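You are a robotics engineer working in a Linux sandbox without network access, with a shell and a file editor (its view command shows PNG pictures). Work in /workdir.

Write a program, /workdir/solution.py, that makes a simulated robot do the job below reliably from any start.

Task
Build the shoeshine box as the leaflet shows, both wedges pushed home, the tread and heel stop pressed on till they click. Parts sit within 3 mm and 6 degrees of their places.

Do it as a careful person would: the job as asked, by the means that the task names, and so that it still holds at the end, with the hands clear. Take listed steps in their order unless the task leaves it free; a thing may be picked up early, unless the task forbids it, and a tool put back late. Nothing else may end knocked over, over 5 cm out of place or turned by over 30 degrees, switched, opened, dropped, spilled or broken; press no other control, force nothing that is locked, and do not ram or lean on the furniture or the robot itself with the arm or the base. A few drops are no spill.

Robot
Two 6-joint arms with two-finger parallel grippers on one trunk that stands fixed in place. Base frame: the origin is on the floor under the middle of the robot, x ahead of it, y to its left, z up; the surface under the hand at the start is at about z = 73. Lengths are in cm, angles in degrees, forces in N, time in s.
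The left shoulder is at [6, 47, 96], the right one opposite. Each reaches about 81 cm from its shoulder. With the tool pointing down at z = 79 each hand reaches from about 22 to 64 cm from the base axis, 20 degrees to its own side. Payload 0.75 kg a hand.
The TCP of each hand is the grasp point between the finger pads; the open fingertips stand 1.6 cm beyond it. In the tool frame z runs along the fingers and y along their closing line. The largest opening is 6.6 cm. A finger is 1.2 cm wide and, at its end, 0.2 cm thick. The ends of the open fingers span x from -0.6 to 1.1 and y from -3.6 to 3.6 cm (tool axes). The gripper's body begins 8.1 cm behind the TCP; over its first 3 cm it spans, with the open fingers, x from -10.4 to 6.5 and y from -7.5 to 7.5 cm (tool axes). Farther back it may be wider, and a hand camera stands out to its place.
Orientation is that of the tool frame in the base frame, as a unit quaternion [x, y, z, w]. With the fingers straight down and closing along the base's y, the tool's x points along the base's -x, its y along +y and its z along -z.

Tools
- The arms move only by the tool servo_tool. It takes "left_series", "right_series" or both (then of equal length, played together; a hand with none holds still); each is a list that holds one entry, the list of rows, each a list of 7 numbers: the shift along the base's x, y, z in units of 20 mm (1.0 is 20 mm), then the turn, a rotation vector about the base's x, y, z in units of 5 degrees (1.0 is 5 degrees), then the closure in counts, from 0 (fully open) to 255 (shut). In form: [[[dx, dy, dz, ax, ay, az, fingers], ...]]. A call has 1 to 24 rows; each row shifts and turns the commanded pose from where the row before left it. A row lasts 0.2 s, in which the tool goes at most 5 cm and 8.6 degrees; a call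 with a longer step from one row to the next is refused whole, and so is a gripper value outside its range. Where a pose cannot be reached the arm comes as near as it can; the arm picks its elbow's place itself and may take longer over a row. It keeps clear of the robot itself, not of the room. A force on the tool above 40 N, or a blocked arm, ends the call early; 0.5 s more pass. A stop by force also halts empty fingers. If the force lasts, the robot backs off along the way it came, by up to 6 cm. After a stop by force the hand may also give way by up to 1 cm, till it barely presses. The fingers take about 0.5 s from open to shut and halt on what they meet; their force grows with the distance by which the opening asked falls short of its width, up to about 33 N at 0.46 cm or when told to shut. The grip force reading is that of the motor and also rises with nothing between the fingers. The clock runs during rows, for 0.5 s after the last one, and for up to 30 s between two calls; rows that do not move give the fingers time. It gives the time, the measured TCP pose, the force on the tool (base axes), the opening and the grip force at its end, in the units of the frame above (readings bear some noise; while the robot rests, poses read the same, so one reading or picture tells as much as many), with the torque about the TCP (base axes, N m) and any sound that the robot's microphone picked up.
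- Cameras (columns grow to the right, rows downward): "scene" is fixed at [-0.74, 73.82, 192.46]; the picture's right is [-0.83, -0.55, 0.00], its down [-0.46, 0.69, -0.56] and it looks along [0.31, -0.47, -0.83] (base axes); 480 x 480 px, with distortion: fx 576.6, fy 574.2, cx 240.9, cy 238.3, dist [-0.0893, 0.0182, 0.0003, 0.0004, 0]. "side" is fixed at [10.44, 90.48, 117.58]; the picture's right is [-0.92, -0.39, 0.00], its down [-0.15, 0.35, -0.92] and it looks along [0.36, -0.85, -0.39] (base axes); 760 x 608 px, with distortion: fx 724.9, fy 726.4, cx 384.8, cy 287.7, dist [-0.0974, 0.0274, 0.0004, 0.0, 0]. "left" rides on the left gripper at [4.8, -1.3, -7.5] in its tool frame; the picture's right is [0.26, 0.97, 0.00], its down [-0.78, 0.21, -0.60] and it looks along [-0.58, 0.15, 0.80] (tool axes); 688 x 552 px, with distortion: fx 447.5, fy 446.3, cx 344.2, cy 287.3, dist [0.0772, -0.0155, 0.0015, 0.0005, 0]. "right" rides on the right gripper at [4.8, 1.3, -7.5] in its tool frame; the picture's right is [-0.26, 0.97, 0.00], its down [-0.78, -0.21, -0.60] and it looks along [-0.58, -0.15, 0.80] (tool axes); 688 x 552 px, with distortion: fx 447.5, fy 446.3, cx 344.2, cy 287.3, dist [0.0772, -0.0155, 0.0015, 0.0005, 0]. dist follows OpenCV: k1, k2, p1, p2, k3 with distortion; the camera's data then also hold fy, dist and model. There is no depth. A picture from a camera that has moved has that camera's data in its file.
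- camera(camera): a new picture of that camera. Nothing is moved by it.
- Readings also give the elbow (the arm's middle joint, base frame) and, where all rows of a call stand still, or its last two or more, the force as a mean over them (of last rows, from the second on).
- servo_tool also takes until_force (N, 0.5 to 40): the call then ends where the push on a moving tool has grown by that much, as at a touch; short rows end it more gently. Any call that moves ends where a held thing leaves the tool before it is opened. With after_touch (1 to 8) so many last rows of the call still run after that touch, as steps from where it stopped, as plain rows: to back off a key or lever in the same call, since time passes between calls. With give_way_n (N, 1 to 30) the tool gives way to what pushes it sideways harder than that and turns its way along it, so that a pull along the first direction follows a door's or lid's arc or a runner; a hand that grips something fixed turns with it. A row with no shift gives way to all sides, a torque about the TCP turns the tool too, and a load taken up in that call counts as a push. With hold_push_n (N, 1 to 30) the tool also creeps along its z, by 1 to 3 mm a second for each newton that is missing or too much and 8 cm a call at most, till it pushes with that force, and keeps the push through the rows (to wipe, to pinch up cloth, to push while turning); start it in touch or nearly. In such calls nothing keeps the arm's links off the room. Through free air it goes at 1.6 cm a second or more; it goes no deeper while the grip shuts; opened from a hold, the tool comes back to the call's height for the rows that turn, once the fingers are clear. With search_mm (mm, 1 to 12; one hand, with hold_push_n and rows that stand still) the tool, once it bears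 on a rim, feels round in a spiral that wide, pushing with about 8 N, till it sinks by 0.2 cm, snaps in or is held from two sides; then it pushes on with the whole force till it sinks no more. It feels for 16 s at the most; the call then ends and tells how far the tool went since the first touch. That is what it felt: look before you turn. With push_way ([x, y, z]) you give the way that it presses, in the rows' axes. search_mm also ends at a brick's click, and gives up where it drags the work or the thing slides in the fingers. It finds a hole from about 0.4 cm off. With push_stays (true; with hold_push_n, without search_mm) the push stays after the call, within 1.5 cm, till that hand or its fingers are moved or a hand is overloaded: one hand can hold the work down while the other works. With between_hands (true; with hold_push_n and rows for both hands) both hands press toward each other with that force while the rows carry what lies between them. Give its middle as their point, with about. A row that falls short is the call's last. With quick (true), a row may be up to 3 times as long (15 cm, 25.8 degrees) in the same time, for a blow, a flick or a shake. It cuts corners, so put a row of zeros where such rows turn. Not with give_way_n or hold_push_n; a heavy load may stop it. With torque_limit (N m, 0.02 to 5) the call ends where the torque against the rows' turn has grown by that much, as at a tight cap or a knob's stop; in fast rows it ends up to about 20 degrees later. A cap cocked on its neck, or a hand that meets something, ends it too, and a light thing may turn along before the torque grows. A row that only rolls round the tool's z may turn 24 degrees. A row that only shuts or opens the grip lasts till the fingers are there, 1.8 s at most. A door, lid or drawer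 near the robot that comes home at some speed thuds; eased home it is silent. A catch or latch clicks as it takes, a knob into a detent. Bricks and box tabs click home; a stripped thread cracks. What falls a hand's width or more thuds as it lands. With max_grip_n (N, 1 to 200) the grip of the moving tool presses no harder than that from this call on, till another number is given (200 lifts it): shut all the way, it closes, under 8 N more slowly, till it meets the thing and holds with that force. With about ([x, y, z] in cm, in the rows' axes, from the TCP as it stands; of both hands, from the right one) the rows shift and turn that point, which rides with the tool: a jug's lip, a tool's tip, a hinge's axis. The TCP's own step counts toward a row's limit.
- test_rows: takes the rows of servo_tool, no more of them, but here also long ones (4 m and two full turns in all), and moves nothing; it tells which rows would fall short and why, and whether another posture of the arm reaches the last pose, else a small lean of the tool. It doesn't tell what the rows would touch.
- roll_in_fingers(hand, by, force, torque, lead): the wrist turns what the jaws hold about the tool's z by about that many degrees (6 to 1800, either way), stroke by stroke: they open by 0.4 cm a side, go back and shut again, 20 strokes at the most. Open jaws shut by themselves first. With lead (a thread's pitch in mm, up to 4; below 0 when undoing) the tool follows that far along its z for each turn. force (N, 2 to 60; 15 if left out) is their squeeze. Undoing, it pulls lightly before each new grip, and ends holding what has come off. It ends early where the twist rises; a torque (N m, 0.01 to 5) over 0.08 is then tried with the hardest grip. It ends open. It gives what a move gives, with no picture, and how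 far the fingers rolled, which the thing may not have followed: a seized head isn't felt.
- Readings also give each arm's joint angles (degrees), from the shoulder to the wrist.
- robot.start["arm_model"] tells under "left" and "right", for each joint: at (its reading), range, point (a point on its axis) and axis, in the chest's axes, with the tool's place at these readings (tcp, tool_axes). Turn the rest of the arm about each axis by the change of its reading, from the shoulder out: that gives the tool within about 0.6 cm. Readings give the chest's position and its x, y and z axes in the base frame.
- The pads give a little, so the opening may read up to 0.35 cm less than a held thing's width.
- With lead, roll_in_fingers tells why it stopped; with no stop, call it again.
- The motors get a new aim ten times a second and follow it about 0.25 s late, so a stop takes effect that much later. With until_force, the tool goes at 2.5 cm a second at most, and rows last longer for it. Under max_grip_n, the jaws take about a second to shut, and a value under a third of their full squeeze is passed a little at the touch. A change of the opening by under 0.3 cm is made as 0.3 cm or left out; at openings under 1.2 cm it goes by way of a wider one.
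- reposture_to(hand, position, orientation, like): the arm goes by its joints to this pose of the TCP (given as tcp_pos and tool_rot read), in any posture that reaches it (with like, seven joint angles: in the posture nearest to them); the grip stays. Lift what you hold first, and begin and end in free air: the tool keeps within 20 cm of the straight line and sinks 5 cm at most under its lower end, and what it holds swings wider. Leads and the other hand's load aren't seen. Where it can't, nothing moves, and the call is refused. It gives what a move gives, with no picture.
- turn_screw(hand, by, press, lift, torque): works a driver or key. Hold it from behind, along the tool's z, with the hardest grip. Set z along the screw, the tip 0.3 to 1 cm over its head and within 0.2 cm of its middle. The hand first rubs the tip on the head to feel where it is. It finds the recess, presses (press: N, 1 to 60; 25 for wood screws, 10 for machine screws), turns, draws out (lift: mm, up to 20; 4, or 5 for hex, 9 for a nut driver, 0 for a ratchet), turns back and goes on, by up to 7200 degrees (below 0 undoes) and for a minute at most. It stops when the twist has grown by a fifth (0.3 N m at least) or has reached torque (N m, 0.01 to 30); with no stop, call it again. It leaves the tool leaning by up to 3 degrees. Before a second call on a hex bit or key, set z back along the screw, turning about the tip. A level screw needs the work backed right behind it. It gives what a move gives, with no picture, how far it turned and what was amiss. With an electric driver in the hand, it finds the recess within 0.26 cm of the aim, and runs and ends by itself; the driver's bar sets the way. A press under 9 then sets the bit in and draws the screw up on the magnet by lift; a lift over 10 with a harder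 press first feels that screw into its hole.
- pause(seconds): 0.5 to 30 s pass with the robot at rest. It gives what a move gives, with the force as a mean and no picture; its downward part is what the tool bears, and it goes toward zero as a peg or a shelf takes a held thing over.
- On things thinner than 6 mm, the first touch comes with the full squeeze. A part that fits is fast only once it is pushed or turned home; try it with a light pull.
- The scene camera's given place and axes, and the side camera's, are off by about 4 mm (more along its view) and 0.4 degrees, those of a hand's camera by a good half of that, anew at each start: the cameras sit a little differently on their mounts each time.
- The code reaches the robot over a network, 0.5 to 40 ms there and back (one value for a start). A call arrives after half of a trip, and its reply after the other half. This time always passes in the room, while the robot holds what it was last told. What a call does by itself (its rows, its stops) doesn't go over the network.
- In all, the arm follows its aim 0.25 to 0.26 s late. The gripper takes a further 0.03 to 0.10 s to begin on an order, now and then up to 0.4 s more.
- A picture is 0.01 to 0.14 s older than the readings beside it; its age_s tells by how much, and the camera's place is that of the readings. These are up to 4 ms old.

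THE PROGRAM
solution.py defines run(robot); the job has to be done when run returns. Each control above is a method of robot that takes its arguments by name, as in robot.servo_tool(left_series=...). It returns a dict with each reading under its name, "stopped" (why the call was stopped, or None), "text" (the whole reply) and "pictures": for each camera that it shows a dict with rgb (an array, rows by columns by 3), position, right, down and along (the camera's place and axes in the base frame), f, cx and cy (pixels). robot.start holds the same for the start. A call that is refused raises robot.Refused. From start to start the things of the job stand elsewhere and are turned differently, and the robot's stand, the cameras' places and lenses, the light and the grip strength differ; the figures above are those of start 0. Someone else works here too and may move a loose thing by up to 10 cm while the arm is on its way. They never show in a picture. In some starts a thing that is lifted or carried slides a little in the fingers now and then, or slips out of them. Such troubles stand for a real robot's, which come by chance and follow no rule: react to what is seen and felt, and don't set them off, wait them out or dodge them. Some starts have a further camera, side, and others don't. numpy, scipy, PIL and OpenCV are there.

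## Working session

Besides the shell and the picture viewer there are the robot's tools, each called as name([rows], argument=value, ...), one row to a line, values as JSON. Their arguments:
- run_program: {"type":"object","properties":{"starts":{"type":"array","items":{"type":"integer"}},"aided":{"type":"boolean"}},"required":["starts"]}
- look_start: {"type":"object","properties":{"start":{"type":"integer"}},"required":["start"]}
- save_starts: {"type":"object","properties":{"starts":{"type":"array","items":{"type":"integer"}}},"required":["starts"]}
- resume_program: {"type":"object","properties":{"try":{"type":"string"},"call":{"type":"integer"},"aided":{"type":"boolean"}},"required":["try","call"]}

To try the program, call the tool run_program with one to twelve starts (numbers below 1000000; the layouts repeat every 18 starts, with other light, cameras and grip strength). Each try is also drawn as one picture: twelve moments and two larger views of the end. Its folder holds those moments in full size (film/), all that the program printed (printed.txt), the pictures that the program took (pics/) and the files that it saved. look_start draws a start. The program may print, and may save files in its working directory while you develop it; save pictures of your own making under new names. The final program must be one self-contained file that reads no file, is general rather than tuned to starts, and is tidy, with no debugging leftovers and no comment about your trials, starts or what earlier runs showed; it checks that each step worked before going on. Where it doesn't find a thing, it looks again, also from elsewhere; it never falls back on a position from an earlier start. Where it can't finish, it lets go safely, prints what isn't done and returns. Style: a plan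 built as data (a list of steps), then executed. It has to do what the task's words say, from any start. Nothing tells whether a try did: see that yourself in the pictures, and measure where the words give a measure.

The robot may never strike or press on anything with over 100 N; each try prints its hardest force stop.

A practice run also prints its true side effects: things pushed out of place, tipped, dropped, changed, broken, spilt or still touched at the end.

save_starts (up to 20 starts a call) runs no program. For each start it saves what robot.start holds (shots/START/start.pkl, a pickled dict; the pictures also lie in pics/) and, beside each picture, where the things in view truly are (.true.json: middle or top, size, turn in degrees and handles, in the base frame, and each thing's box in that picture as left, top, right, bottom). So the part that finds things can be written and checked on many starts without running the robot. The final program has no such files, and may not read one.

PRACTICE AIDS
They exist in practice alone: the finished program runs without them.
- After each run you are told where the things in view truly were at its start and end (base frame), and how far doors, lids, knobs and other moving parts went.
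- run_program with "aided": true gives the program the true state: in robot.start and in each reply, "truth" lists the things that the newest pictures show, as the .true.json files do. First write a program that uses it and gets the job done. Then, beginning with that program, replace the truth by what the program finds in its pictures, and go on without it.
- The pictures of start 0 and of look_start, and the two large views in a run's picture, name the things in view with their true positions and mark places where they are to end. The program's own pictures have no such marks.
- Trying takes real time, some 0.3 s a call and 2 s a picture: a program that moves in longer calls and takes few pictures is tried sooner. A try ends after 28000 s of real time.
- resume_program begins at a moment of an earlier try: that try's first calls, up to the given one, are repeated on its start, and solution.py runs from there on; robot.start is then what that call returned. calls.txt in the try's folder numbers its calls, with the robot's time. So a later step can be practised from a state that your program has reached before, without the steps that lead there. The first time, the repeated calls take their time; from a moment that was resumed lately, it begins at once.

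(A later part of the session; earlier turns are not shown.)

```bash
cd /workdir; python - <<'E'
s=open('/workdir/src/10_parts.py').read()
s=s.replace("""RACK = Kind("rack", [Prism([oblong(16, 31)], 0, 0.8)])""","""RACK = Kind("rack", [Prism([oblong(16, 31)], 0, 3.2)])""")
open('/workdir/src/10_parts.py','w').write(s)

s=open('/workdir/src/15_body.py').read()
s=s.replace('''    finger = np.c_[FINGER_SKIN + Y * opening / 2, np.zeros(len(FINGER_SKIN))]
    return np.vstack([finger, finger * (1, -1, 1, 1), HAND_BALLS * (1, SIDES[side], 1, 1)])
''','''    finger = np.c_[FINGER_SKIN, np.zeros(len(FINGER_SKIN))] + np.multiply.outer(opening, [(0, 0.5, 0, 0)])
    hand = np.broadcast_to(HAND_BALLS * (1, SIDES[side], 1, 1) + (0, 0, 0, 0.3), np.shape(opening) + HAND_BALLS.shape)
    return np.concatenate([finger, finger * (1, -1, 1, 1), hand], -2)
''')
open('/workdir/src/15_body.py','w').write(s)

s=open('/workdir/src/20_vision.py').read()
s=s.replace('''        self.calibrate(calibration)

    def calibrate''','''        self.drift = {}
        self.calibrate(calibration)

    def imagined(self, readings, calibration):
        """The view that this camera would have at other readings."""
        view = copy.copy(self)
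        view.readings, view.drift = readings, {}
        view.calibrate(calibration)
        return view

    def calibrate''')
s=s.replace('''    rows = thing.kind.edges
    eye =''','''    if thing in view.drift:
        then = Thing(thing.kind, view.drift[thing] @ thing.pose)
        thing, things = then, [then if other is thing else other for other in things]
    rows = thing.kind.edges
    eye =''')
open('/workdir/src/20_vision.py','w').write(s)
s=open('/workdir/src/00_geometry.py').read()
s=s.replace("import itertools\n","import copy\nimport itertools\n").replace("import ConvexHull","import ConvexHull, cKDTree")
open('/workdir/src/00_geometry.py','w').write(s)

s=open('/workdir/src/30_motion.py').read()
s=s.replace("step / 0.1,","step / 0.2,")
s=s[:s.index("    def slide(")]+'''    def slide(self, arm, goal, step=1.0):
        self.follow(arm, self.line(arm, goal, step), dwell=2)

    def settle(self, arm, goal, point=None, within=(0.1, 0.1, 0.15), step=1.0, tries=5):
        """Slides to a goal in free air, and corrects till a point that rides with the tool is where it should be."""
        local = np.zeros(3) if point is None else carry(inverse(arm.tool), point)
        for _ in range(tries):
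            self.slide(arm, goal, step)
            arm.trim += 0.45 * np.clip(arm.q - solve(arm.side, goal), -1, 1)
            if (np.abs(carry(arm.tool, local) - carry(goal, local)) < within).all():
                return

    def grip(self, arm, opening):
        closure = int(np.clip(round(255 * (1 - opening / WIDEST)), 0, 255))
        if closure != arm.closure:
            arm.closure = closure
            self.play({arm: [arm.aim] * 2})
'''
open('/workdir/src/30_motion.py','w').write(s)

s=open('/workdir/src/40_planning.py').read()
s=s.replace("lowest=0.35, leans=LEANS[3:-3], gap=0.5","lowest=0.5, leans=LEANS[3:-3], gap=0.35").replace("lowest=0.3, leans=LEANS[6:-6], gap=0.5","lowest=0.3, leans=LEANS[6:-6], gap=0.38")
s=s.replace('''    centres = carry(poses, balls[:, :3])
    return np.concatenate([centres, np.broadcast_to(balls[:, 3:], centres.shape[:-1] + (1,))], -1)


def points_of(kind):
    return np.c_[kind.skin, np.zeros(len(kind.skin))]
''','''    centres = carry(poses, balls[..., :3])
    return np.concatenate([centres, np.broadcast_to(balls[..., 3:], centres.shape[:-1] + (1,))], -1)


def specks(points):
    return np.c_[points, np.zeros(len(points))]
''')
s=s.replace("hand_balls(arm.side, opening) + (0, 0, 0, 0))","hand_balls(arm.side, opening))").replace("hand[:, -len(HAND_BALLS):]","hand[..., -len(HAND_BALLS):, :]")
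s=s.replace("np.c_[carry(arm.grasp, arm.held.kind.skin), np.zeros(len(arm.held.kind.skin))]","specks(carry(arm.grasp, arm.held.kind.skin))")
s+='''

def backed(tool, far=4.5):
    """Where the tool stands before it takes hold, and after it has let go."""
    return frame(place=far * unit(Z - tool[..., :3, 2])) @ tool


def hold_costs(scene, arm, choices, poses, shifts, things=None):
    """The cost of each grasp on a thing at each pose, if the hand must also pass the shifts and back away.

    Without things, only the arm's reach counts.
    """
    tools = poses[:, None] @ np.array([grasp.pose for grasp in choices])
    stops = [tools, backed(tools, 2), backed(tools), *(shifted(tools, shift) for shift in shifts)]
    q = solve(arm.side, np.stack(stops))
    lean, roll = np.degrees(np.arccos(np.clip(-tools[..., 2, 2], -1, 1))), np.abs(tools[..., 2, 1])
    cost = strain(arm, q).max(0) + (lean / 40) ** 2 + np.where(roll < 0.65, 6 * roll, np.inf)
    cost[lean > 75] = np.inf
    if things is not None and np.isfinite(cost).any():
        open_to = np.broadcast_to([grasp.opening for grasp in choices], cost.shape)
        kept = np.isfinite(cost)
        gap = np.min([scene.room(arm, stop[kept], open_to[kept], things) for stop in q], 0)
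        cost[kept] += np.where(gap > 0.04, 20 * np.maximum(0.4 - gap, 0), np.inf)
    return cost


def vantages(scene, arm, other, point, distances):
    """Postures, clear of all things, from which the arm's camera sees a point between and beyond its fingers."""
    grid = np.array(list(itertools.product(range(0, 360, 20), (12, 27, 43, 60, 78), distances, range(0, 360, 30))), float)
    sight = turn(Z, grid[:, 0]) @ turn(Y, 90 + grid[:, 1]) @ turn(Z, grid[:, 3])
    eye = frame(sight, point - grid[:, 2:3] * sight[..., 2])
    q = solve(arm.side, eye @ inverse(frame(turn(Y, -24), camera_mount(arm.side)[:3, 3])))
    cost = strain(arm, q) + np.abs(q - arm.q).max(1) / 150
    q, cost = q.reshape(-1, 12, 6), np.nan_to_num(cost, nan=np.inf, posinf=np.inf).reshape(-1, 12)
    order = np.argsort(cost, 1)[:, :2]
    q, cost = np.take_along_axis(q, order[..., None], 1), np.take_along_axis(cost, order, 1)
    kept = cost < 4
    if kept.any():
        kept[kept] = (scene.room(arm, q[kept], WIDEST, scene.things) > 2) & (
            ball_gap(bulk(arm, q[kept]), bulk(other, other.q)) > 3.5)
    kept[:, 1] &= ~kept[:, 0]
    return q[kept], cost[kept]


def telling(view, thing, things, pivot):
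    """How much a view tells of a thing's pose about a pivot, as an information matrix."""
    points, ways, weight = outline(view, thing, things, 40)
    sight = points - view.eye
    pull = unit(np.cross(ways, sight)) * view.matrix[0, 0] / np.linalg.norm(sight, axis=1, keepdims=True)
    twists = np.c_[pull, np.cross(points - pivot, pull) / 6]
    weight = weight / (1 + (np.linalg.norm(points - pivot, axis=1) / 8) ** 2)
    return (twists.T * weight) @ twists / 4
'''
open('/workdir/src/40_planning.py','w').write(s)
E
cat > src/50_workshop.py <<'E'


# ---------------------------------------------------------------- hands and eyes together

SURVEY = np.array([
    (-25, 5, 95, 10, 110, -30), (25, -15, 120, -45, 65, -105), (45, 0, 115, -60, 65, -110), (60, 5, 100, -45, 45, -110),
    (45, 10, 85, -25, 65, -130), (55, 30, 55, -30, 75, -125), (10, 5, 90, 10, 110, 0), (55, 35, 50, 20, 105, 50),
    (35, 30, 50, 30, 90, 100), (0, -30, 125, 35, 80, 75), (0, 0, 100, 40, 65, 70)], float)
LIFT = 4.5


def note(*words):
    pass


class Lost(Trouble):
    """A thing is not where it was thought to be."""


class Workshop:
    """The robot with what it knows of the table, and its basic skills."""

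    def __init__(self, robot):
        self.rig, self.scene = Rig(robot), Scene()
        self.arms = list(self.rig.arms.values())
        self.lens = {}

    @property
    def box(self):
        return [thing for thing in self.scene.things if thing.seat is not None]

    def travel(self, arm, goal):
        other = self.rig.other(arm)
        path = route(self.scene, arm, goal, other)
        if path is None and not other.held:
            self.park(other)
            path = route(self.scene, arm, goal, other)
        if path is None:
            raise Trouble(f"the {arm.side} arm finds no way")
        self.rig.follow(arm, path, dwell=1)

    def park(self, arm):
        if np.abs(arm.q - PARK).max() > 8:
            path = route(self.scene, arm, PARK, self.rig.other(arm))
            if path is None:
                raise Trouble(f"the {arm.side} arm finds no way back")
            self.rig.follow(arm, path)

    def picture(self, arm):
        self.lens[arm.side] = self.rig.picture(arm)
        return self.lens[arm.side]

    def survey_views(self):
        views = []
        for arm in self.arms:
            for q in SURVEY:
                self.rig.follow(arm, stepped(arm.side, [arm.q, q]), dwell=2)
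                views.append(self.picture(arm))
            self.rig.follow(arm, stepped(arm.side, [arm.q, PARK]))
        return views

    def look(self, arm, targets, point, count, views=(), distances=(17, 23, 30)):
        """Adds pictures from those places that tell most about the targets near a point."""
        other, views = self.rig.other(arm), list(views)
        self.rig.grip(arm, WIDEST)
        postures, costs = vantages(self.scene, arm, other, point, distances)
        some = np.random.default_rng(len(views)).permutation(len(costs))[:45]
        postures, costs = postures[some], costs[some]

        def told(view):
            return np.array([telling(view, thing, self.scene.things, point) for thing in targets])

        readings = [{arm.side: (q - self.rig.calibration[arm.side][:6], WIDEST), other.side: (other.reading, other.opening)}
                    for q in postures]
        gains = [told(self.lens[arm.side].imagined(r, self.rig.calibration)) for r in readings]
        known, wanted = np.eye(6) * 25 + sum(map(told, views)), len(views) + count
        for _ in range(min(len(costs), count + 4)):
            doubts = np.trace(np.linalg.inv(known + np.array(gains)), axis1=-1, axis2=-2)
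            best = np.argmin(np.log(doubts).mean(1) + 0.12 * costs)
            costs[best] = np.inf
            path = route(self.scene, arm, postures[best], other)
            if path is not None:
                self.rig.follow(arm, path, dwell=2)
                views.append(self.picture(arm))
                known = known + gains[best]
            if len(views) == wanted:
                break
        if not views:
            raise Trouble(f"the {arm.side} camera finds no place to look from")
        return views

    def measure(self, views, groups, width=12):
        """Fits the groups to the views. What is held is taken to ride with its hand from view to view."""
        for view in views:
            view.calibrate(self.rig.calibration)
            view.drift = {arm.held: forward(arm.side, view.arms[arm.side].q) @ inverse(arm.tool)
                          for arm in self.arms if arm.held}
        before = [group.things[0].pose for group in groups]
        fit(views, groups, self.scene.things, width)
        for arm in self.arms:
            if arm.held:
                arm.grasp = inverse(arm.tool) @ arm.held.pose
        for group, pose in zip(groups, before):
            note("  fit", group.things[0].kind.name, len(group.things), "views", len(views), "seen %d support %.2f" % (
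                group.seen, group.support), twist_to(pose, group.things[0].pose))

    def sight(self, views, thing, shift=0.3):
        """Measures a loose thing anew."""
        flat = thing.kind.reach > 7
        group = Group([thing], lying(shift, 1.0, 0.08, 0.4) if flat else lying(shift, 3.0, 0.08, 1.5))
        before = thing.pose
        self.measure(views, [group], 14)
        if group.support < 0.35 and group.seen > 15:
            thing.pose = before
            raise Lost(f"the {thing.kind.name} is not where it was", thing)

    def in_hand(self, arm, shift=0.2, swing=2.5):
        return Group([arm.held], spread(arm.tool, (shift, 0.06, shift), (swing / 3, swing, swing / 3)), arm.tool[:3, 3])

    def reach_for(self, arm, thing, grasp):
        """Closes the fingers on a thing, after a last look from just above it."""
        self.travel(arm, solve(arm.side, backed(thing.pose @ grasp.pose)))
        self.sight([self.picture(arm)], thing, 0.08)
        self.rig.grip(arm, grasp.opening)
        goal = thing.pose @ grasp.pose
        self.rig.settle(arm, backed(goal, 3), within=(0.12, 0.12, 0.3))
        self.rig.settle(arm, backed(goal, 0.6), within=(0.12, 0.12, 0.2), step=0.7)
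        self.rig.settle(arm, goal, within=(0.15, 0.15, 0.1), step=0.4, tries=3)
        note("  at grasp", twist_to(goal, arm.tool))
        self.rig.grip(arm, 0)
        note("  closed", arm.opening, grasp.width, twist_to(goal, arm.tool))
        if not -0.45 < arm.opening - grasp.width < 0.2:
            self.let_go(arm, grasp.opening)
            raise Lost(f"the fingers missed the {thing.kind.name}", thing)
        miss = inverse(arm.tool) @ goal
        squared = frame(spin(spin_of(miss[:3, :3]) * Y), miss[:3, 3] * (1, 0, 1))
        arm.held, arm.grasp = thing, squared @ inverse(grasp.pose)

    def take(self, arm, thing, grasp):
        self.reach_for(arm, thing, grasp)
        self.rig.slide(arm, shifted(arm.tool, 1.0 * Z), 0.35)
        self.rig.slide(arm, shifted(thing.pose @ inverse(arm.grasp), (LIFT - 1) * Z), 0.8)

    def let_go(self, arm, opening):
        arm.held = None
        self.rig.grip(arm, opening)
        self.rig.slide(arm, backed(arm.tool), 0.8)

    def set_down(self, arm, pose, opening):
        self.travel(arm, solve(arm.side, shifted(pose, 3 * Z) @ inverse(arm.grasp)))
        self.measure([self.picture(arm)], [self.in_hand(arm, 0.1, 2)])
        goal = pose @ inverse(arm.grasp)
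        self.rig.settle(arm, shifted(goal, 0.6 * Z), within=(0.3, 0.3, 0.15))
        self.rig.slide(arm, shifted(goal, -0.1 * Z), 0.25)
        arm.held.pose = pose
        self.let_go(arm, opening)
E
cat > src/60_assembly.py <<'E'


# ---------------------------------------------------------------- putting parts into their seats

@dataclass
class Joint:
    """How a kind of part goes in: onto which kind, touching it where, and along which way of its own.

    Counted back along that way from the seat, it hovers at clear, meets its mate at entry and is let go at rest.
    """
    onto: Kind
    touches: list
    clear: float
    entry: float
    rest: float = 0.0
    way: np.ndarray = field(default_factory=lambda: -Z)


JOINTS = {
    END: Joint(FLOOR, [(3.5, 0, 0), (-3.5, 0, 0)], 3.2, 1.2),
    SIDE: Joint(END, [(11.5, 0, 3.5), (-11.5, 0, 3.5)], 8.8, 3.4),
    DIVIDER: Joint(SIDE, [(6.2, 0, 3.5), (-6.2, 0, 3.5)], 9.0, 3.5),
    BRIDGE: Joint(END, [(11.5, 0, 4.0), (-11.5, 0, 4.0)], 6.3, 4.3),
    WEDGE: Joint(END, [(-0.8, 0, 0.5), (0.4, 0, 0.5)], 5.4, 3.6, 0.6, X),
    PILLAR: Joint(BRIDGE, [(0, 0, 0)], 3.0, 1.0),
    FOOTREST: Joint(PILLAR, [(5, 0, 0.5), (-5, 0, 0.5)], 3.0, 1.0),
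    TREAD: Joint(FOOTREST, [(2.2, 0, 0), (-2.2, 0, 0)], 2.8, 0.8),
    HEEL: Joint(FOOTREST, [(1.3, 0, 0), (-1.3, 0, 0)], 2.8, 0.8),
}


def mates(shop, kind, seat):
    """For each touch of a part in this seat, the part of the box that it touches there."""
    built = [thing for thing in shop.box if thing.kind is JOINTS[kind].onto]
    return [min(built, key=lambda thing: np.linalg.norm(thing.seat[:3, 3] - point))
            for point in carry(seat, JOINTS[kind].touches)]


def target(shop, kind, seat):
    """The pose in which a part fits its mates as they truly stand."""
    touches = carry(seat, JOINTS[kind].touches)
    frames = [mate.pose @ inverse(mate.seat) for mate in mates(shop, kind, seat)]
    points = np.array([carry(pose, point) for pose, point in zip(frames, touches)])
    yaw = heading(frames[0])
    if len(points) > 1:
        is_now, should = (np.degrees(np.arctan2(*(p[0] - p[1])[1::-1])) for p in (points, touches))
        yaw = is_now - should
    return frame(place=points.mean(0)) @ at(yaw=yaw) @ frame(place=-touches.mean(0)) @ seat


def drawn_back(kind, pose, far):
    """A part's pose so far before its seat. One that slides in sideways is kept a little above its bed."""
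    way = JOINTS[kind].way
    return pose @ frame(place=-far * way + (1 + way[2]) * np.clip(0.1 * (far - 1), 0, 0.4) * Z)


def seat_shifts(kind, pose):
    return [drawn_back(kind, pose, far)[:3, 3] - pose[:3, 3] for far in (JOINTS[kind].entry, JOINTS[kind].clear)]


def twinned(kind, pose):
    return pose @ np.array(kind.twins)


def best_transfer(shop, thing, pose, shifts):
    """The cheapest (cost, arm, grasp, pose to take it in, pose to bring it to) for moving a thing to a pose."""
    kind, found = thing.kind, []
    starts, ends = twinned(kind, thing.pose), twinned(kind, pose)
    for arm in shop.arms:
        rough = [hold_costs(shop.scene, arm, GRASPS[kind], poses, s).min(0) for poses, s in ((starts, [LIFT * Z]), (ends, shifts))]
        choices = [grasp for grasp, cost in zip(GRASPS[kind], sum(rough)) if np.isfinite(cost)]
        if choices:
            taking = hold_costs(shop.scene, arm, choices, starts, [LIFT * Z], shop.scene.things)
            giving = hold_costs(shop.scene, arm, choices, ends, shifts, shop.scene.but(thing))
            costs = taking.min(0) + giving.min(0) + [grasp.cost for grasp in choices]
            g = costs.argmin()
            found.append((costs[g], arm, choices[g], starts[taking[:, g].argmin()], ends[giving[:, g].argmin()]))
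    return min(found, key=lambda option: option[0], default=(np.inf, None, None, None, None))


def measure_box(shop, views, own=(), groups=(), shift=0.25):
    """Measures the box as a whole, and then some of its parts each on its own."""
    whole = Group(shop.box, lying(shift, 3 * shift, 0.05, 0.1))
    shop.measure(views, [whole, *groups])
    if whole.support < 0.35:
        raise Lost("the box is not where it was", shop.box[0])
    singles = [Group([thing], lying(0.06, 0.4, 0.04, 0.3)) for thing in own]
    shop.measure(views, singles + [Group(g.things, g.spread / 3) for g in groups], 4)


def insert(shop, arm, seat):
    """Brings the part that an arm holds into its seat."""
    rig, part, eye = shop.rig, arm.held, shop.rig.other(arm)
    kind, joint = part.kind, JOINTS[part.kind]
    own = list(dict.fromkeys(mates(shop, kind, seat)))

    def tool_at(far):
        return drawn_back(kind, target(shop, kind, seat), far) @ inverse(arm.grasp)

    def tip():
        return carry(part.pose, np.mean(joint.touches, 0))

    def left():
        goal = target(shop, kind, seat)
        return (carry(goal, np.mean(joint.touches, 0)) - tip()) @ goal[:3, :3] @ joint.way

    def off():
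        goal = drawn_back(kind, target(shop, kind, seat), left())
        return (carry(part.pose, joint.touches) - carry(goal, joint.touches)) @ goal[:3, :3]

    shop.travel(arm, solve(arm.side, tool_at(joint.clear)))
    point = (tip() + carry(target(shop, kind, seat), np.mean(joint.touches, 0))) / 2
    views = shop.look(eye, [part, *own], point, 2, [shop.picture(arm)])
    measure_box(shop, views, own, [shop.in_hand(arm)])
    note("  hover", off().ravel())
    rig.settle(arm, tool_at(joint.clear), tip(), (0.15, 0.15, 0.3))
    for attempt in range(6):
        rig.settle(arm, tool_at(joint.entry + 0.35), tip(), (0.06, 0.06, 0.2), 0.8)
        note("  mouth", left(), off().ravel())
        views = (views if attempt == 0 else shop.look(eye, [part, *own], tip(), 1)) + [shop.picture(arm), shop.picture(eye)]
        measure_box(shop, views, own, [shop.in_hand(arm, 0.08, 1)], 0.08)
        note("  mouth seen", left(), off().ravel())
        if np.abs(off()).max() > 0.07:
            rig.settle(arm, tool_at(joint.entry + 0.35), tip(), (0.05, 0.05, 0.2))
            note("  mouth", left(), off().ravel())
        rig.slide(arm, tool_at(max(joint.entry - 0.8, 0)), 0.2)
        note("  pecked", left(), off().ravel(), rig.reply[arm.side + "_wrist_force"])
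        if left() < joint.entry - 0.4:
            break
    else:
        raise Trouble(f"the {kind.name} does not go in")
    for _ in range(8):
        if left() < joint.rest + 0.08:
            break
        before = left()
        rig.slide(arm, tool_at(max(left() - 1.2, joint.rest - 0.3)), 0.3)
        note("  pushed", left(), off().ravel(), rig.reply[arm.side + "_wrist_force"], [k for k in rig.reply if "sound" in k])
        if left() > before - 0.05:
            break
    part.seat = seat


def mount(shop, kind, seat):
    """Takes a loose part of this kind and puts it into its seat."""
    joint = JOINTS[kind]
    pose = target(shop, kind, seat)
    loose = [thing for thing in shop.scene.of(kind) if thing.seat is None]
    options = [best_transfer(shop, thing, drawn_back(kind, pose, joint.rest), seat_shifts(kind, pose)) for thing in loose]
    part, (cost, arm, *_) = min(zip(loose, options), key=lambda pair: pair[1][0])
    if not np.isfinite(cost):
        raise Trouble(f"no grasp takes the {kind.name} to its seat")
    shop.sight(shop.look(arm, [part], part.middle, 2), part)
    cost, arm, grasp, part.pose, end = best_transfer(shop, part, drawn_back(kind, pose, joint.rest), seat_shifts(kind, pose))
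    note(" grasp", arm.side, "cost %.1f" % cost, grasp.width, "lean", (part.pose @ grasp.pose)[:3, 2], (end @ grasp.pose)[:3, 2], solve(arm.side, end @ grasp.pose))
    shop.take(arm, part, grasp)
    twin = inverse(end) @ drawn_back(kind, pose, joint.rest)
    part.pose, arm.grasp = part.pose @ twin, arm.grasp @ twin
    insert(shop, arm, seat)
    shop.let_go(arm, grasp.opening)
    views = shop.look(shop.rig.other(arm), [part], part.middle, 1, [shop.picture(arm), shop.picture(shop.rig.other(arm))])
    shop.measure(views, [Group([thing for thing in shop.box if thing is not part], lying(0.2, 0.6, 0.05, 0.1)), Group([part], lying(0.15, 1, 0.2, 1))])
    note(" SEATED", kind.name, twist_to(target(shop, kind, seat), part.pose))
E
cat > dev/hooks.py <<'E'
import types, io, os, traceback
NAMES={'box floor':FLOOR,'red side board':SIDE,'divider':DIVIDER,'end board':END,'bridge board':BRIDGE,'red wedge':WEDGE,'pillar':PILLAR,'footrest':FOOTREST,'brass heel stop':HEEL,'rubber tread':TREAD,'board stand':RACK,'fittings board':TRAY}
def true_things(truth):
    out=[]
    for t in truth:
        k=NAMES.get(t['name'])
        if k is None: continue
        R=turn(Z,t['yaw'])@(turn(X,t['tilt']) if k is HEEL else np.eye(3)); p=np.array(t['centre'])-R@k.middle
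        if k in(RACK,TRAY): p=np.r_[t['centre'][:2],73]
        out.append(Thing(k,frame(R,p)))
    return out
KINDS={k.name:k for k in list(globals().values()) if isinstance(k,Kind)}
CLASSES={k:v for k,v in list(globals().items()) if isinstance(v,type) and v.__module__==__name__}
class P(pickle.Pickler):
    def persistent_id(s,o):
        if isinstance(o,Kind): return 'K'+o.name
        if isinstance(o,Log): return 'R'
        if isinstance(o,type) and CLASSES.get(o.__name__) is o: return 'C'+o.__name__
    def reducer_override(s,o):
        if CLASSES.get(type(o).__name__) is type(o) and not isinstance(o,(Kind,Log)): return (object.__new__,(type(o),),{k:(v if k!='rgb' else np.zeros(v.shape[:2]+(0,),np.uint8)) for k,v in o.__dict__.items() if k!='reply'})
        return NotImplemented
class U(pickle.Unpickler):
    def persistent_load(s,i): return KINDS[i[1:]] if i[0]=='K' else CLASSES[i[1:]] if i[0]=='C' else s.robot
LOG=[None]
def note(*w):
    r=LOG[0]; print('%4d'%(r.n if r else 0),*[round(float(a),2) if isinstance(a,(float,np.floating)) else a for a in w])
def checkpoint(shop,label):
    n=LOG[0].n; note('==== checkpoint',label,'clock',shop.rig.reply['clock'],'cpu %.0f'%time.process_time())
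    with open(f'ck{n}.pkl','wb') as f: P(f).dump((shop,label))
def restore(path,robot=None):
    u=U(open(path,'rb')); u.robot=robot; return u.load()
def begin(robot,resume=None):
    sys.stdout=open('out.txt','w',buffering=1); LOG[0]=r=Log(robot)
    if not resume: return Workshop(r),None
    run,n=resume; shop,label=restore(f'/workdir/runs/{run}/ck{n}.pkl',r); r.n=n; shop.rig.call('pause',seconds=0.5)
    return shop,label
E
cat > /tmp/e2.py <<'E'
RESUME=None
def survey(shop):
    rig=shop.rig
    for a in shop.arms:
        rig.slide(a,frame(a.tool[:3,:3],[*a.tool[:2,3],107]),2); rig.follow(a,stepped(a.side,[a.q,PARK])); rig.anchor(a)
    V=shop.survey_views(); rig.calibration.update(calibrate_by_texture(V))
    T=shop.scene.things=true_things(LOG[0].truth.values())
    for w in (12,6):
        for v in V: v.calibrate(rig.calibration)
        G=[Group([t],lying(.25,1.0,.02,.05)) for t in T if t.kind in(FLOOR,SIDE,DIVIDER,END,BRIDGE,FOOTREST)]
        fit(V,G,T,w,calibration=rig.calibration,most=80); note(np.array([g.support for g in G]),rig.calibration)
    f=shop.scene.of(FLOOR)[0]; f.seat=frame()
    if f.pose[1,0]<0: f.pose=f.pose@at(yaw=180)
STEPS=[(survey,),(mount,END,at(-11.5,0,1.7,90)),(mount,END,at(11.5,0,1.7,90)),(mount,SIDE,at(0,-6.2,1.7)),(mount,SIDE,at(0,6.2,1.7)),(mount,DIVIDER,at(-3.8,0,1.7,90)),(mount,DIVIDER,at(3.8,0,1.7,90))]
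def run(robot):
    shop,label=begin(robot,RESUME)
    try:
        for k,(f,*a) in enumerate(STEPS):
            if k<(label or 0): continue
            checkpoint(shop,k); f(shop,*a)
        checkpoint(shop,k+1)
    except Exception: traceback.print_exc(file=sys.stdout)
E
python dev/build.py dev/logw.py dev/hooks.py /tmp/e2.py; python -c "import solution"; python /tmp/ls.py | grep -A0 -E "==|box floor" | cut -c1-60 | paste - - | awk '{print $2,$0}' | sed -E 's/==.*box floor//' 
```

```text
0         [47.6, 10.3, 73.8] [28.0, 16.0, 1.7] -8
== --	== 1 ['scene', 'right', 'left', 'side'] [36.76, 19.68, 96.52
floor     box floor        [51.1, 4.5, 73.8] [28.0, 16.0, 1.7] -10	--
2         [51.0, 2.7, 73.8] [28.0, 16.0, 1.7] -5.
== --	== 3 ['scene', 'right', 'left', 'side'] [27.69, 8.09, 104.83
floor     box floor        [56.7, -2.0, 73.8] [28.0, 16.0, 1.7] -9	--
4         [49.9, 4.1, 73.8] [28.0, 16.0, 1.7] -84
== --	== 5 ['scene', 'right', 'left', 'side'] [30.91, 17.13, 105.3
floor     box floor        [49.7, 2.8, 73.8] [28.0, 16.0, 1.7] -11	--
6         [50.2, 0.6, 73.8] [28.0, 16.0, 1.7] 96.
== --	== 7 ['scene', 'right', 'left', 'side'] [38.11, 16.8, 98.68]
floor     box floor        [46.3, -1.5, 73.8] [28.0, 16.0, 1.7] -1	--
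8         [58.4, 6.8, 73.8] [28.0, 16.0, 1.7] 169
== --	== 9 ['scene', 'right', 'left', 'side'] [35.23, 22.42, 103.0
floor     box floor        [48.0, 9.0, 73.8] [28.0, 16.0, 1.7] -10	--
10         [49.5, 2.0, 73.8] [28.0, 16.0, 1.7] -90
== --	== 11 ['scene', 'right', 'left', 'side'] [35.91, 21.31, 104.
floor     box floor        [54.5, 4.1, 73.8] [28.0, 16.0, 1.7] 7.0	--
12         [51.0, -3.9, 73.8] [28.0, 16.0, 1.7] 85
== --	== 13 ['scene', 'right', 'left', 'side'] [40.23, 23.52, 97.9
floor     box floor        [60.9, 12.7, 73.8] [28.0, 16.0, 1.7] 87	--
14         [47.6, 15.0, 73.8] [28.0, 16.0, 1.7] 18
== --	== 15 ['scene', 'right', 'left', 'side'] [36.74, 28.78, 100.
floor     box floor        [49.5, 7.0, 73.8] [28.0, 16.0, 1.7] -90	--
16         [42.7, -7.0, 73.8] [28.0, 16.0, 1.7] -8
== --	== 17 ['scene', 'right', 'left', 'side'] [39.07, 23.72, 96.6
floor     box floor        [45.2, 8.3, 73.8] [28.0, 16.0, 1.7] 102	
```

run_program(starts=[17,0], aided=true)

```text
start 17: the program ran to its end; ended at 286 s after 154 calls; force stops 0; side effects: shine end1 is still touched; picture: runs/010_start17/film.png
truly, at the start (base frame, cm): box floor middle [45.2, 8.3, 73.8], turned 102.0 degrees; red side board middle [24.9, 36.9, 77.3], turned -94.0 degrees; red side board middle [30.3, 36.5, 77.3], turned -94.0 degrees; divider middle [35.7, 36.2, 77.3], turned -94.0 degrees; divider middle [41.1, 35.8, 77.3], turned -94.0 degrees; end board middle [46.5, 35.4, 83.2], turned -94.0 degrees; end board middle [51.8, 35.1, 83.2], turned -94.0 degrees; bridge board middle [26.1, -1.1, 73.7], turned -88.0 degrees; red wedge middle [44.5, -10.3, 73.8], turned -175.0 degrees; pillar middle [48.0, -15.3, 75.8], turned -39.0 degrees; red wedge middle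 [33.3, -12.0, 73.8], turned 76.0 degrees; pillar middle [53.9, -12.1, 75.8], turned -167.0 degrees; footrest middle [27.0, -31.5, 73.6], turned -90.0 degrees; brass heel stop middle [32.9, -17.8, 73.7], turned 74.0 degrees; rubber tread middle [25.9, -23.7, 74.6], turned 63.0 degrees; board stand middle [38.4, 36.0, 74.6], turned -94.0 degrees
truly, at the end (base frame, cm): box floor middle [45.2, 8.3, 73.8], turned 102.0 degrees; red side board middle [24.9, 36.9, 77.3], turned -94.0 degrees; red side board middle [30.3, 36.5, 77.3], turned -94.0 degrees; divider middle [35.7, 36.2, 77.3], turned -94.0 degrees; divider middle [41.1, 35.8, 77.3], turned -94.0 degrees; end board middle [46.5, 35.4, 83.2], turned -94.0 degrees; end board middle [47.8, -2.7, 84.2], turned -168.0 degrees; bridge board middle [26.1, -1.1, 73.7], turned -88.0 degrees; red wedge middle [44.5, -10.3, 73.8], turned -175.0 degrees; pillar middle [48.0, -15.3, 75.8], turned -39.0 degrees; red wedge middle [33.3, -12.0, 73.8], turned 76.0 degrees; pillar middle [53.9, -12.1, 75.8], turned -167.0 degrees; footrest middle [27.0, -31.5, 73.6], turned -90.0 degrees; brass heel stop middle [32.9, -17.8, 73.7], turned 74.0 degrees; rubber tread middle [25.9, -23.7, 74.6], turned 63.0 degrees; fittings board middle [46.5, -31.0, 74.2], turned -90.0 degrees

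start 0: the program ran to its end; ended at 281 s after 150 calls; force stops 0; side effects: shine end0 is still touched; picture: runs/010_start0/film.png
truly, at the start (base frame, cm): box floor middle [47.6, 10.3, 73.8], turned -81.0 degrees; red side board middle [27.9, 36.3, 77.3], turned -90.0 degrees; red side board middle [33.3, 36.3, 77.3], turned -90.0 degrees; divider middle [38.7, 36.3, 77.3], turned -90.0 degrees; divider middle [44.1, 36.3, 77.3], turned -90.0 degrees; end board middle [49.5, 36.3, 83.2], turned -90.0 degrees; end board middle [54.9, 36.3, 83.2], turned -90.0 degrees; bridge board middle [25.3, 3.6, 73.7], turned -92.0 degrees; red wedge middle [32.8, -8.6, 73.8], turned -67.0 degrees; pillar middle [41.4, -9.1, 75.8], turned 8.0 degrees; red wedge middle [30.7, -36.2, 73.8], turned -79.0 degrees; pillar middle [52.0, -8.1, 75.8], turned 74.0 degrees; footrest middle [24.2, -24.6, 73.6], turned -88.0 degrees; brass heel stop middle [43.9, -15.4, 74.1], turned 90.0 degrees; rubber tread middle [27.9, 8.4, 74.5], turned 157.0 degrees; board stand middle [41.4, 36.3, 74.6], turned -90.0 degrees
truly, at the end (base frame, cm): box floor middle [47.6, 10.3, 73.8], turned -81.0 degrees; red side board middle [27.9, 36.3, 77.3], turned -90.0 degrees; red side board middle [33.3, 36.3, 77.3], turned -90.0 degrees; divider middle [38.7, 36.3, 77.3], turned -90.0 degrees; divider middle [44.1, 36.3, 77.3], turned -90.0 degrees; end board middle [48.9, 0.5, 84.0], turned -171.0 degrees; end board middle [54.9, 36.3, 83.2], turned -90.0 degrees; bridge board middle [25.3, 3.6, 73.7], turned -92.0 degrees; red wedge middle [32.8, -8.6, 73.8], turned -67.0 degrees; pillar middle [41.4, -9.1, 75.8], turned 8.0 degrees; red wedge middle [30.7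, -36.2, 73.8], turned -79.0 degrees; pillar middle [52.0, -8.1, 75.8], turned 74.0 degrees; footrest middle [24.2, -24.6, 73.6], turned -88.0 degrees; brass heel stop middle [43.9, -15.4, 74.1], turned 90.0 degrees; rubber tread middle [27.9, 8.4, 74.5], turned 157.0 degrees; fittings board middle [44.0, -27.4, 74.2], turned -86.0 degrees
```

```bash
cd /workdir; cut -c1-220 runs/010_start17/out.txt | head -90
```

```text
   0 ==== checkpoint 0 clock 0.0 cpu 1
  56 [0.8  0.87 0.88 0.95 0.94 0.82 0.82 0.92 0.82] {'left': array([ 1.41,  0.52, -0.69, -4.88,  1.45, -4.21,  0.04,  0.35,  0.18, -0.04, -0.07, -0.01]), 'right': array([-0.88, -0.26, -0.65,  3.1 ,  1.75, -2.11,  0.03,  
  56 [0.84 0.87 0.89 0.95 0.93 0.83 0.85 0.92 0.81] {'left': array([ 1.32,  0.55, -0.61, -4.89,  1.44, -4.18,  0.03,  0.35,  0.16, -0.05, -0.07, -0.  ]), 'right': array([-0.84, -0.13, -0.78,  3.14,  1.75, -2.12,  0.04,  
  56 ==== checkpoint 1 clock 109.5 cpu 11
  63   fit end board 1 views 2 seen 200 support 0.83 [-0.11 -0.02 -0.   -0.1  -0.03  0.17]
  63  grasp left cost 2.2 3.0 lean [ 0.5  -0.03 -0.87] [ 0.11 -0.49 -0.87] [ 44.91  46.38  51.68  18.49  57.31 141.1 ]
  66   fit end board 1 views 1 seen 99 support 0.81 [ 0.03 -0.04 -0.04 -0.17  0.16 -0.08]
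  71   at grasp [ 0.04 -0.05 -0.06  0.06 -0.09  0.06]
  72   closed 2.94 3.0 [ 0.03 -0.03 -0.06  0.06  0.02  0.06]
  84   fit floor 1 views 3 seen 264 support 0.76 [-0.02 -0.09  0.06 -0.06 -0.06 -0.07]
  84   fit end board 1 views 3 seen 336 support 0.75 [ 0.07 -0.49  0.15 -1.28 -0.46 -0.05]
  84   fit floor 1 views 3 seen 266 support 0.76 [-0.   -0.01 -0.   -0.15 -0.22  0.01]
  84   fit end board 1 views 3 seen 333 support 0.77 [ 0.01  0.01  0.03  0.09 -0.14 -0.02]
  84   hover [-0.26  0.42 -0.02 -0.26  0.42  0.02]
  91   mouth 1.31 [-0.05 -0.06 -0.01 -0.05 -0.05  0.01]
  93   fit floor 1 views 5 seen 442 support 0.76 [-0.01 -0.   -0.01 -0.02 -0.01  0.06]
  93   fit end board 1 views 5 seen 465 support 0.74 [-0.   -0.02  0.02 -0.16 -0.05  0.  ]
  93   fit floor 1 views 5 seen 442 support 0.77 [-0.   -0.   -0.   -0.03 -0.01  0.  ]
  93   fit end board 1 views 5 seen 465 support 0.73 [-0.   -0.    0.   -0.02 -0.   -0.  ]
  93   mouth seen 1.33 [-0.05 -0.04 -0.01 -0.05 -0.03  0.01]
  94   pecked 0.83 [ 0.06 -0.05  0.    0.06 -0.08 -0.  ] [-5.8, 5.8, -3.7]
  96   mouth 1.69 [-0.    0.02 -0.01 -0.    0.03  0.01]
 101   fit floor 1 views 3 seen 233 support 0.83 [-0.02 -0.01 -0.01  0.02 -0.01 -0.1 ]
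 101   fit end board 1 views 3 seen 216 support 0.82 [ 0.04 -0.1   0.09 -0.65 -0.22  0.  ]
 101   fit floor 1 views 3 seen 233 support 0.84 [ 0.01  0.01  0.    0.06 -0.07 -0.05]
 101   fit end board 1 views 3 seen 216 support 0.83 [-0.   -0.    0.   -0.04 -0.01  0.  ]
 101   mouth seen 1.83 [-0.04  0.16 -0.01 -0.04  0.15  0.01]
 104   mouth 1.72 [ 0.04  0.02  0.    0.04  0.02 -0.  ]
 105   pecked 1.38 [ 0.08  0.57 -0.02  0.08  0.59  0.02] [-16.1, 15.2, -2.3]
 106   mouth 1.39 [-0.03  0.01  0.   -0.03  0.03 -0.  ]
 110   fit floor 1 views 3 seen 235 support 0.85 [-0.01  0.03  0.02 -0.01 -0.03  0.02]
 110   fit end board 1 views 3 seen 206 support 0.83 [-0.09  0.58  0.02  1.95  0.37  0.25]
 110   fit floor 1 views 3 seen 235 support 0.85 [ 0.    0.    0.01  0.02 -0.1  -0.03]
 110   fit end board 1 views 3 seen 206 support 0.83 [-0.    0.01  0.    0.02 -0.    0.02]
 110   mouth seen 1.41 [-0.14 -0.53 -0.01 -0.14 -0.56  0.01]
 112   mouth 1.36 [-0.01 -0.04 -0.   -0.01 -0.02  0.  ]
 113   pecked 1.33 [-0.06  0.58 -0.01 -0.06  0.56  0.01] [4.7, -5.6, 1.8]
 118   mouth 1.5 [-0.13  0.   -0.01 -0.13 -0.02  0.01]
 122   fit floor 1 views 3 seen 240 support 0.82 [ 0.01 -0.01  0.01  0.    0.    0.01]
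 122   fit end board 1 views 3 seen 228 support 0.86 [-0.11  0.69  0.06  2.49  0.4   0.04]
 122   fit floor 1 views 3 seen 240 support 0.82 [ 0.    0.    0.01  0.02  0.01 -0.  ]
 122   fit end board 1 views 3 seen 228 support 0.86 [ 0.    0.    0.    0.02 -0.01  0.  ]
 122   mouth seen 1.53 [-0.15 -0.72 -0.02 -0.15 -0.75  0.02]
 124   mouth 1.37 [ 0.04 -0.02  0.    0.04  0.02 -0.  ]
 125   pecked 1.3 [ 0.06  0.77 -0.01  0.06  0.81  0.01] [10.0, -10.4, 3.5]
 130   mouth 1.43 [ 0.09  0.07  0.    0.09  0.08 -0.  ]
 134   fit floor 1 views 3 seen 265 support 0.79 [ 0.01 -0.01  0.02 -0.02 -0.02 -0.02]
 134   fit end board 1 views 3 seen 235 support 0.33 [-0.15  0.23 -0.05  0.66  0.42 -0.05]
 134   fit floor 1 views 3 seen 265 support 0.80 [-0.   -0.01  0.   -0.05 -0.05 -0.02]
 134   fit end board 1 views 3 seen 234 support 0.33 [-0.    0.   -0.01  0.01  0.02 -0.  ]
 134   mouth seen 1.37 [ 0.12 -0.23  0.01  0.12 -0.21 -0.01]
 139   mouth 1.67 [ 0.04  0.09 -0.    0.04  0.1   0.  ]
 140   pecked 1.2 [ 0.02  0.46 -0.    0.02  0.44  0.  ] [-0.8, -0.4, 0.9]
 145   mouth 1.41 [-0.01 -0.15  0.   -0.01 -0.16 -0.  ]
 149   fit floor 1 views 3 seen 266 support 0.76 [ 0.01  0.09 -0.01 -0.    0.04  0.06]
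 149   fit end board 1 views 3 seen 351 support 0.43 [-0.25  0.58  0.05  1.89  0.86  0.49]
 149   fit floor 1 views 3 seen 268 support 0.76 [ 0.    0.02 -0.    0.02  0.05  0.02]
 149   fit end board 1 views 3 seen 350 support 0.43 [-0.01  0.    0.    0.02  0.04  0.05]
 149   mouth seen 1.48 [ 0.17 -0.65  0.03  0.17 -0.73 -0.03]
 153   mouth 1.51 [-0.01 -0.01 -0.01 -0.01 -0.03  0.01]
 154   pecked 1.27 [ 0.01  0.34 -0.    0.01  0.32  0.  ] [5.0, -5.0, 2.3]
Traceback (most recent call last):
  File "solution.py", line 1482, in run
    checkpoint(shop,k); f(shop,*a)
                        ~^^^^^^^^^
  File "solution.py", line 1400, in mount
    insert(shop, arm, seat)
    ~~~~~~^^^^^^^^^^^^^^^^^
  File "solution.py", line 1373, in insert
    raise Trouble(f"the {kind.name} does not go in")
<run_path>.Trouble: the end board does not go in
```

```bash
cd /workdir; cat > /tmp/e3.py <<'E'
def run(robot):
    shop,label=begin(robot,('010_start17',56)); rig=shop.rig; a=shop.arms[1]; D=[]
    def rec(tag):
        r=rig.reply; d=a.q-solve(a.side,a.aim)-rig.calibration[a.side][:6]; sag=solve(a.side,a.aim_for(a.q))-a.reading
        F=np.array(r.get('right_mean force',r['right_wrist_force'])); T=np.array(r['right_torque'])
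        tau=joint_twists(a.side,a.reading,forward(a.side,a.reading)[:3,3]).T@np.r_[F*57.3/100,T]
        note(tag,'off',twist_to(G,a.tool),'dq',d+sag,'F',F,'tau',tau,r['stopped']); D.append(np.r_[a.reading,d+sag,F,T])
    try:
        for p,way in (((36,-38,73),unit([.3,0,-1])),((44,-31,74.4),-Z),((58,-22,73),unit([.5,.3,-1]))):
            G=pointing(way,unit(np.cross(way,-X)),np.array(p,float),p[2])
            rig.grip(a,0); shop.travel(a,solve(a.side,shifted(G,4*Z))); rig.settle(a,shifted(G,.5*Z)); rec('above')
            for dz in (0,.5,1,1.5,2,2.5):
                rig.play({a:[a.aim_for(solve(a.side,shifted(G,-dz*Z)))]*4}); rec('press %.1f'%dz)
            rig.settle(a,shifted(G,.5*Z),tries=1); rec('above')
            before=a.aim.copy()
            r=rig.call('servo_tool',right_series=[[[0]*6+[255]]*12],hold_push_n=12,push_way=[0,0,-1]); rec('hold'); note([ (k,v) for k,v in r.items() if not k.startswith(('left','chest','text','pict','truth'))])
            rig.call('pause',seconds=1); rec('after')
            rig.play({a:[shifted(a.aim,3*Z)]*4}); rec('lifted')
            rig.anchor(a)
        np.save('D.npy',D)
    except Exception: traceback.print_exc(file=sys.stdout)
E
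python dev/build.py dev/logw.py dev/hooks.py /tmp/e3.py
```

```text
(no output)
```

resume_program(try="010_start17", call=56)

```text
start 17: the program ran to its end; ended at 178 s after 46 calls; force stops 11, the hardest at 57 N; side effects: none; picture: runs/011_start17/film.png
truly, at the start (base frame, cm): box floor middle [45.2, 8.3, 73.8], turned 102.0 degrees; red side board middle [24.9, 36.9, 77.3], turned -94.0 degrees; red side board middle [30.3, 36.5, 77.3], turned -94.0 degrees; divider middle [35.7, 36.2, 77.3], turned -94.0 degrees; divider middle [41.1, 35.8, 77.3], turned -94.0 degrees; end board middle [46.5, 35.4, 83.2], turned -94.0 degrees; end board middle [51.8, 35.1, 83.2], turned -94.0 degrees; bridge board middle [26.1, -1.1, 73.7], turned -88.0 degrees; red wedge middle [44.5, -10.3, 73.8], turned -175.0 degrees; pillar middle [48.0, -15.3, 75.8], turned -39.0 degrees; red wedge middle [33.3, -12.0, 73.8], turned 76.0 degrees; pillar middle [53.9, -12.1, 75.8], turned -167.0 degrees; footrest middle [27.0, -31.5, 73.6], turned -90.0 degrees; brass heel stop middle [32.9, -17.8, 73.7], turned 74.0 degrees; rubber tread middle [25.9, -23.7, 74.6], turned 63.0 degrees; board stand middle [38.4, 36.0, 74.6], turned -94.0 degrees
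truly, at the end (base frame, cm): box floor middle [45.2, 8.3, 73.8], turned 102.0 degrees; red side board middle [24.9, 36.9, 77.3], turned -94.0 degrees; red side board middle [30.3, 36.5, 77.3], turned -94.0 degrees; divider middle [35.7, 36.2, 77.3], turned -94.0 degrees; divider middle [41.1, 35.8, 77.3], turned -94.0 degrees; end board middle [46.5, 35.4, 83.2], turned -94.0 degrees; end board middle [51.8, 35.1, 83.2], turned -94.0 degrees; bridge board middle [26.1, -1.1, 73.7], turned -88.0 degrees; red wedge middle [44.5, -10.3, 73.8], turned -175.0 degrees; pillar middle [48.0, -15.3, 75.8], turned -39.0 degrees; red wedge middle [33.3, -12.0, 73.8], turned 76.0 degrees; pillar middle [53.9, -12.1, 75.8], turned -167.0 degrees; footrest middle [27.0, -31.5, 73.6], turned -90.0 degrees; brass heel stop middle [32.9, -17.8, 73.7], turned 74.0 degrees; rubber tread middle [25.9, -23.7, 74.6], turned 63.0 degrees; fittings board middle [46.7, -30.9, 74.2], turned -90.0 degrees
```

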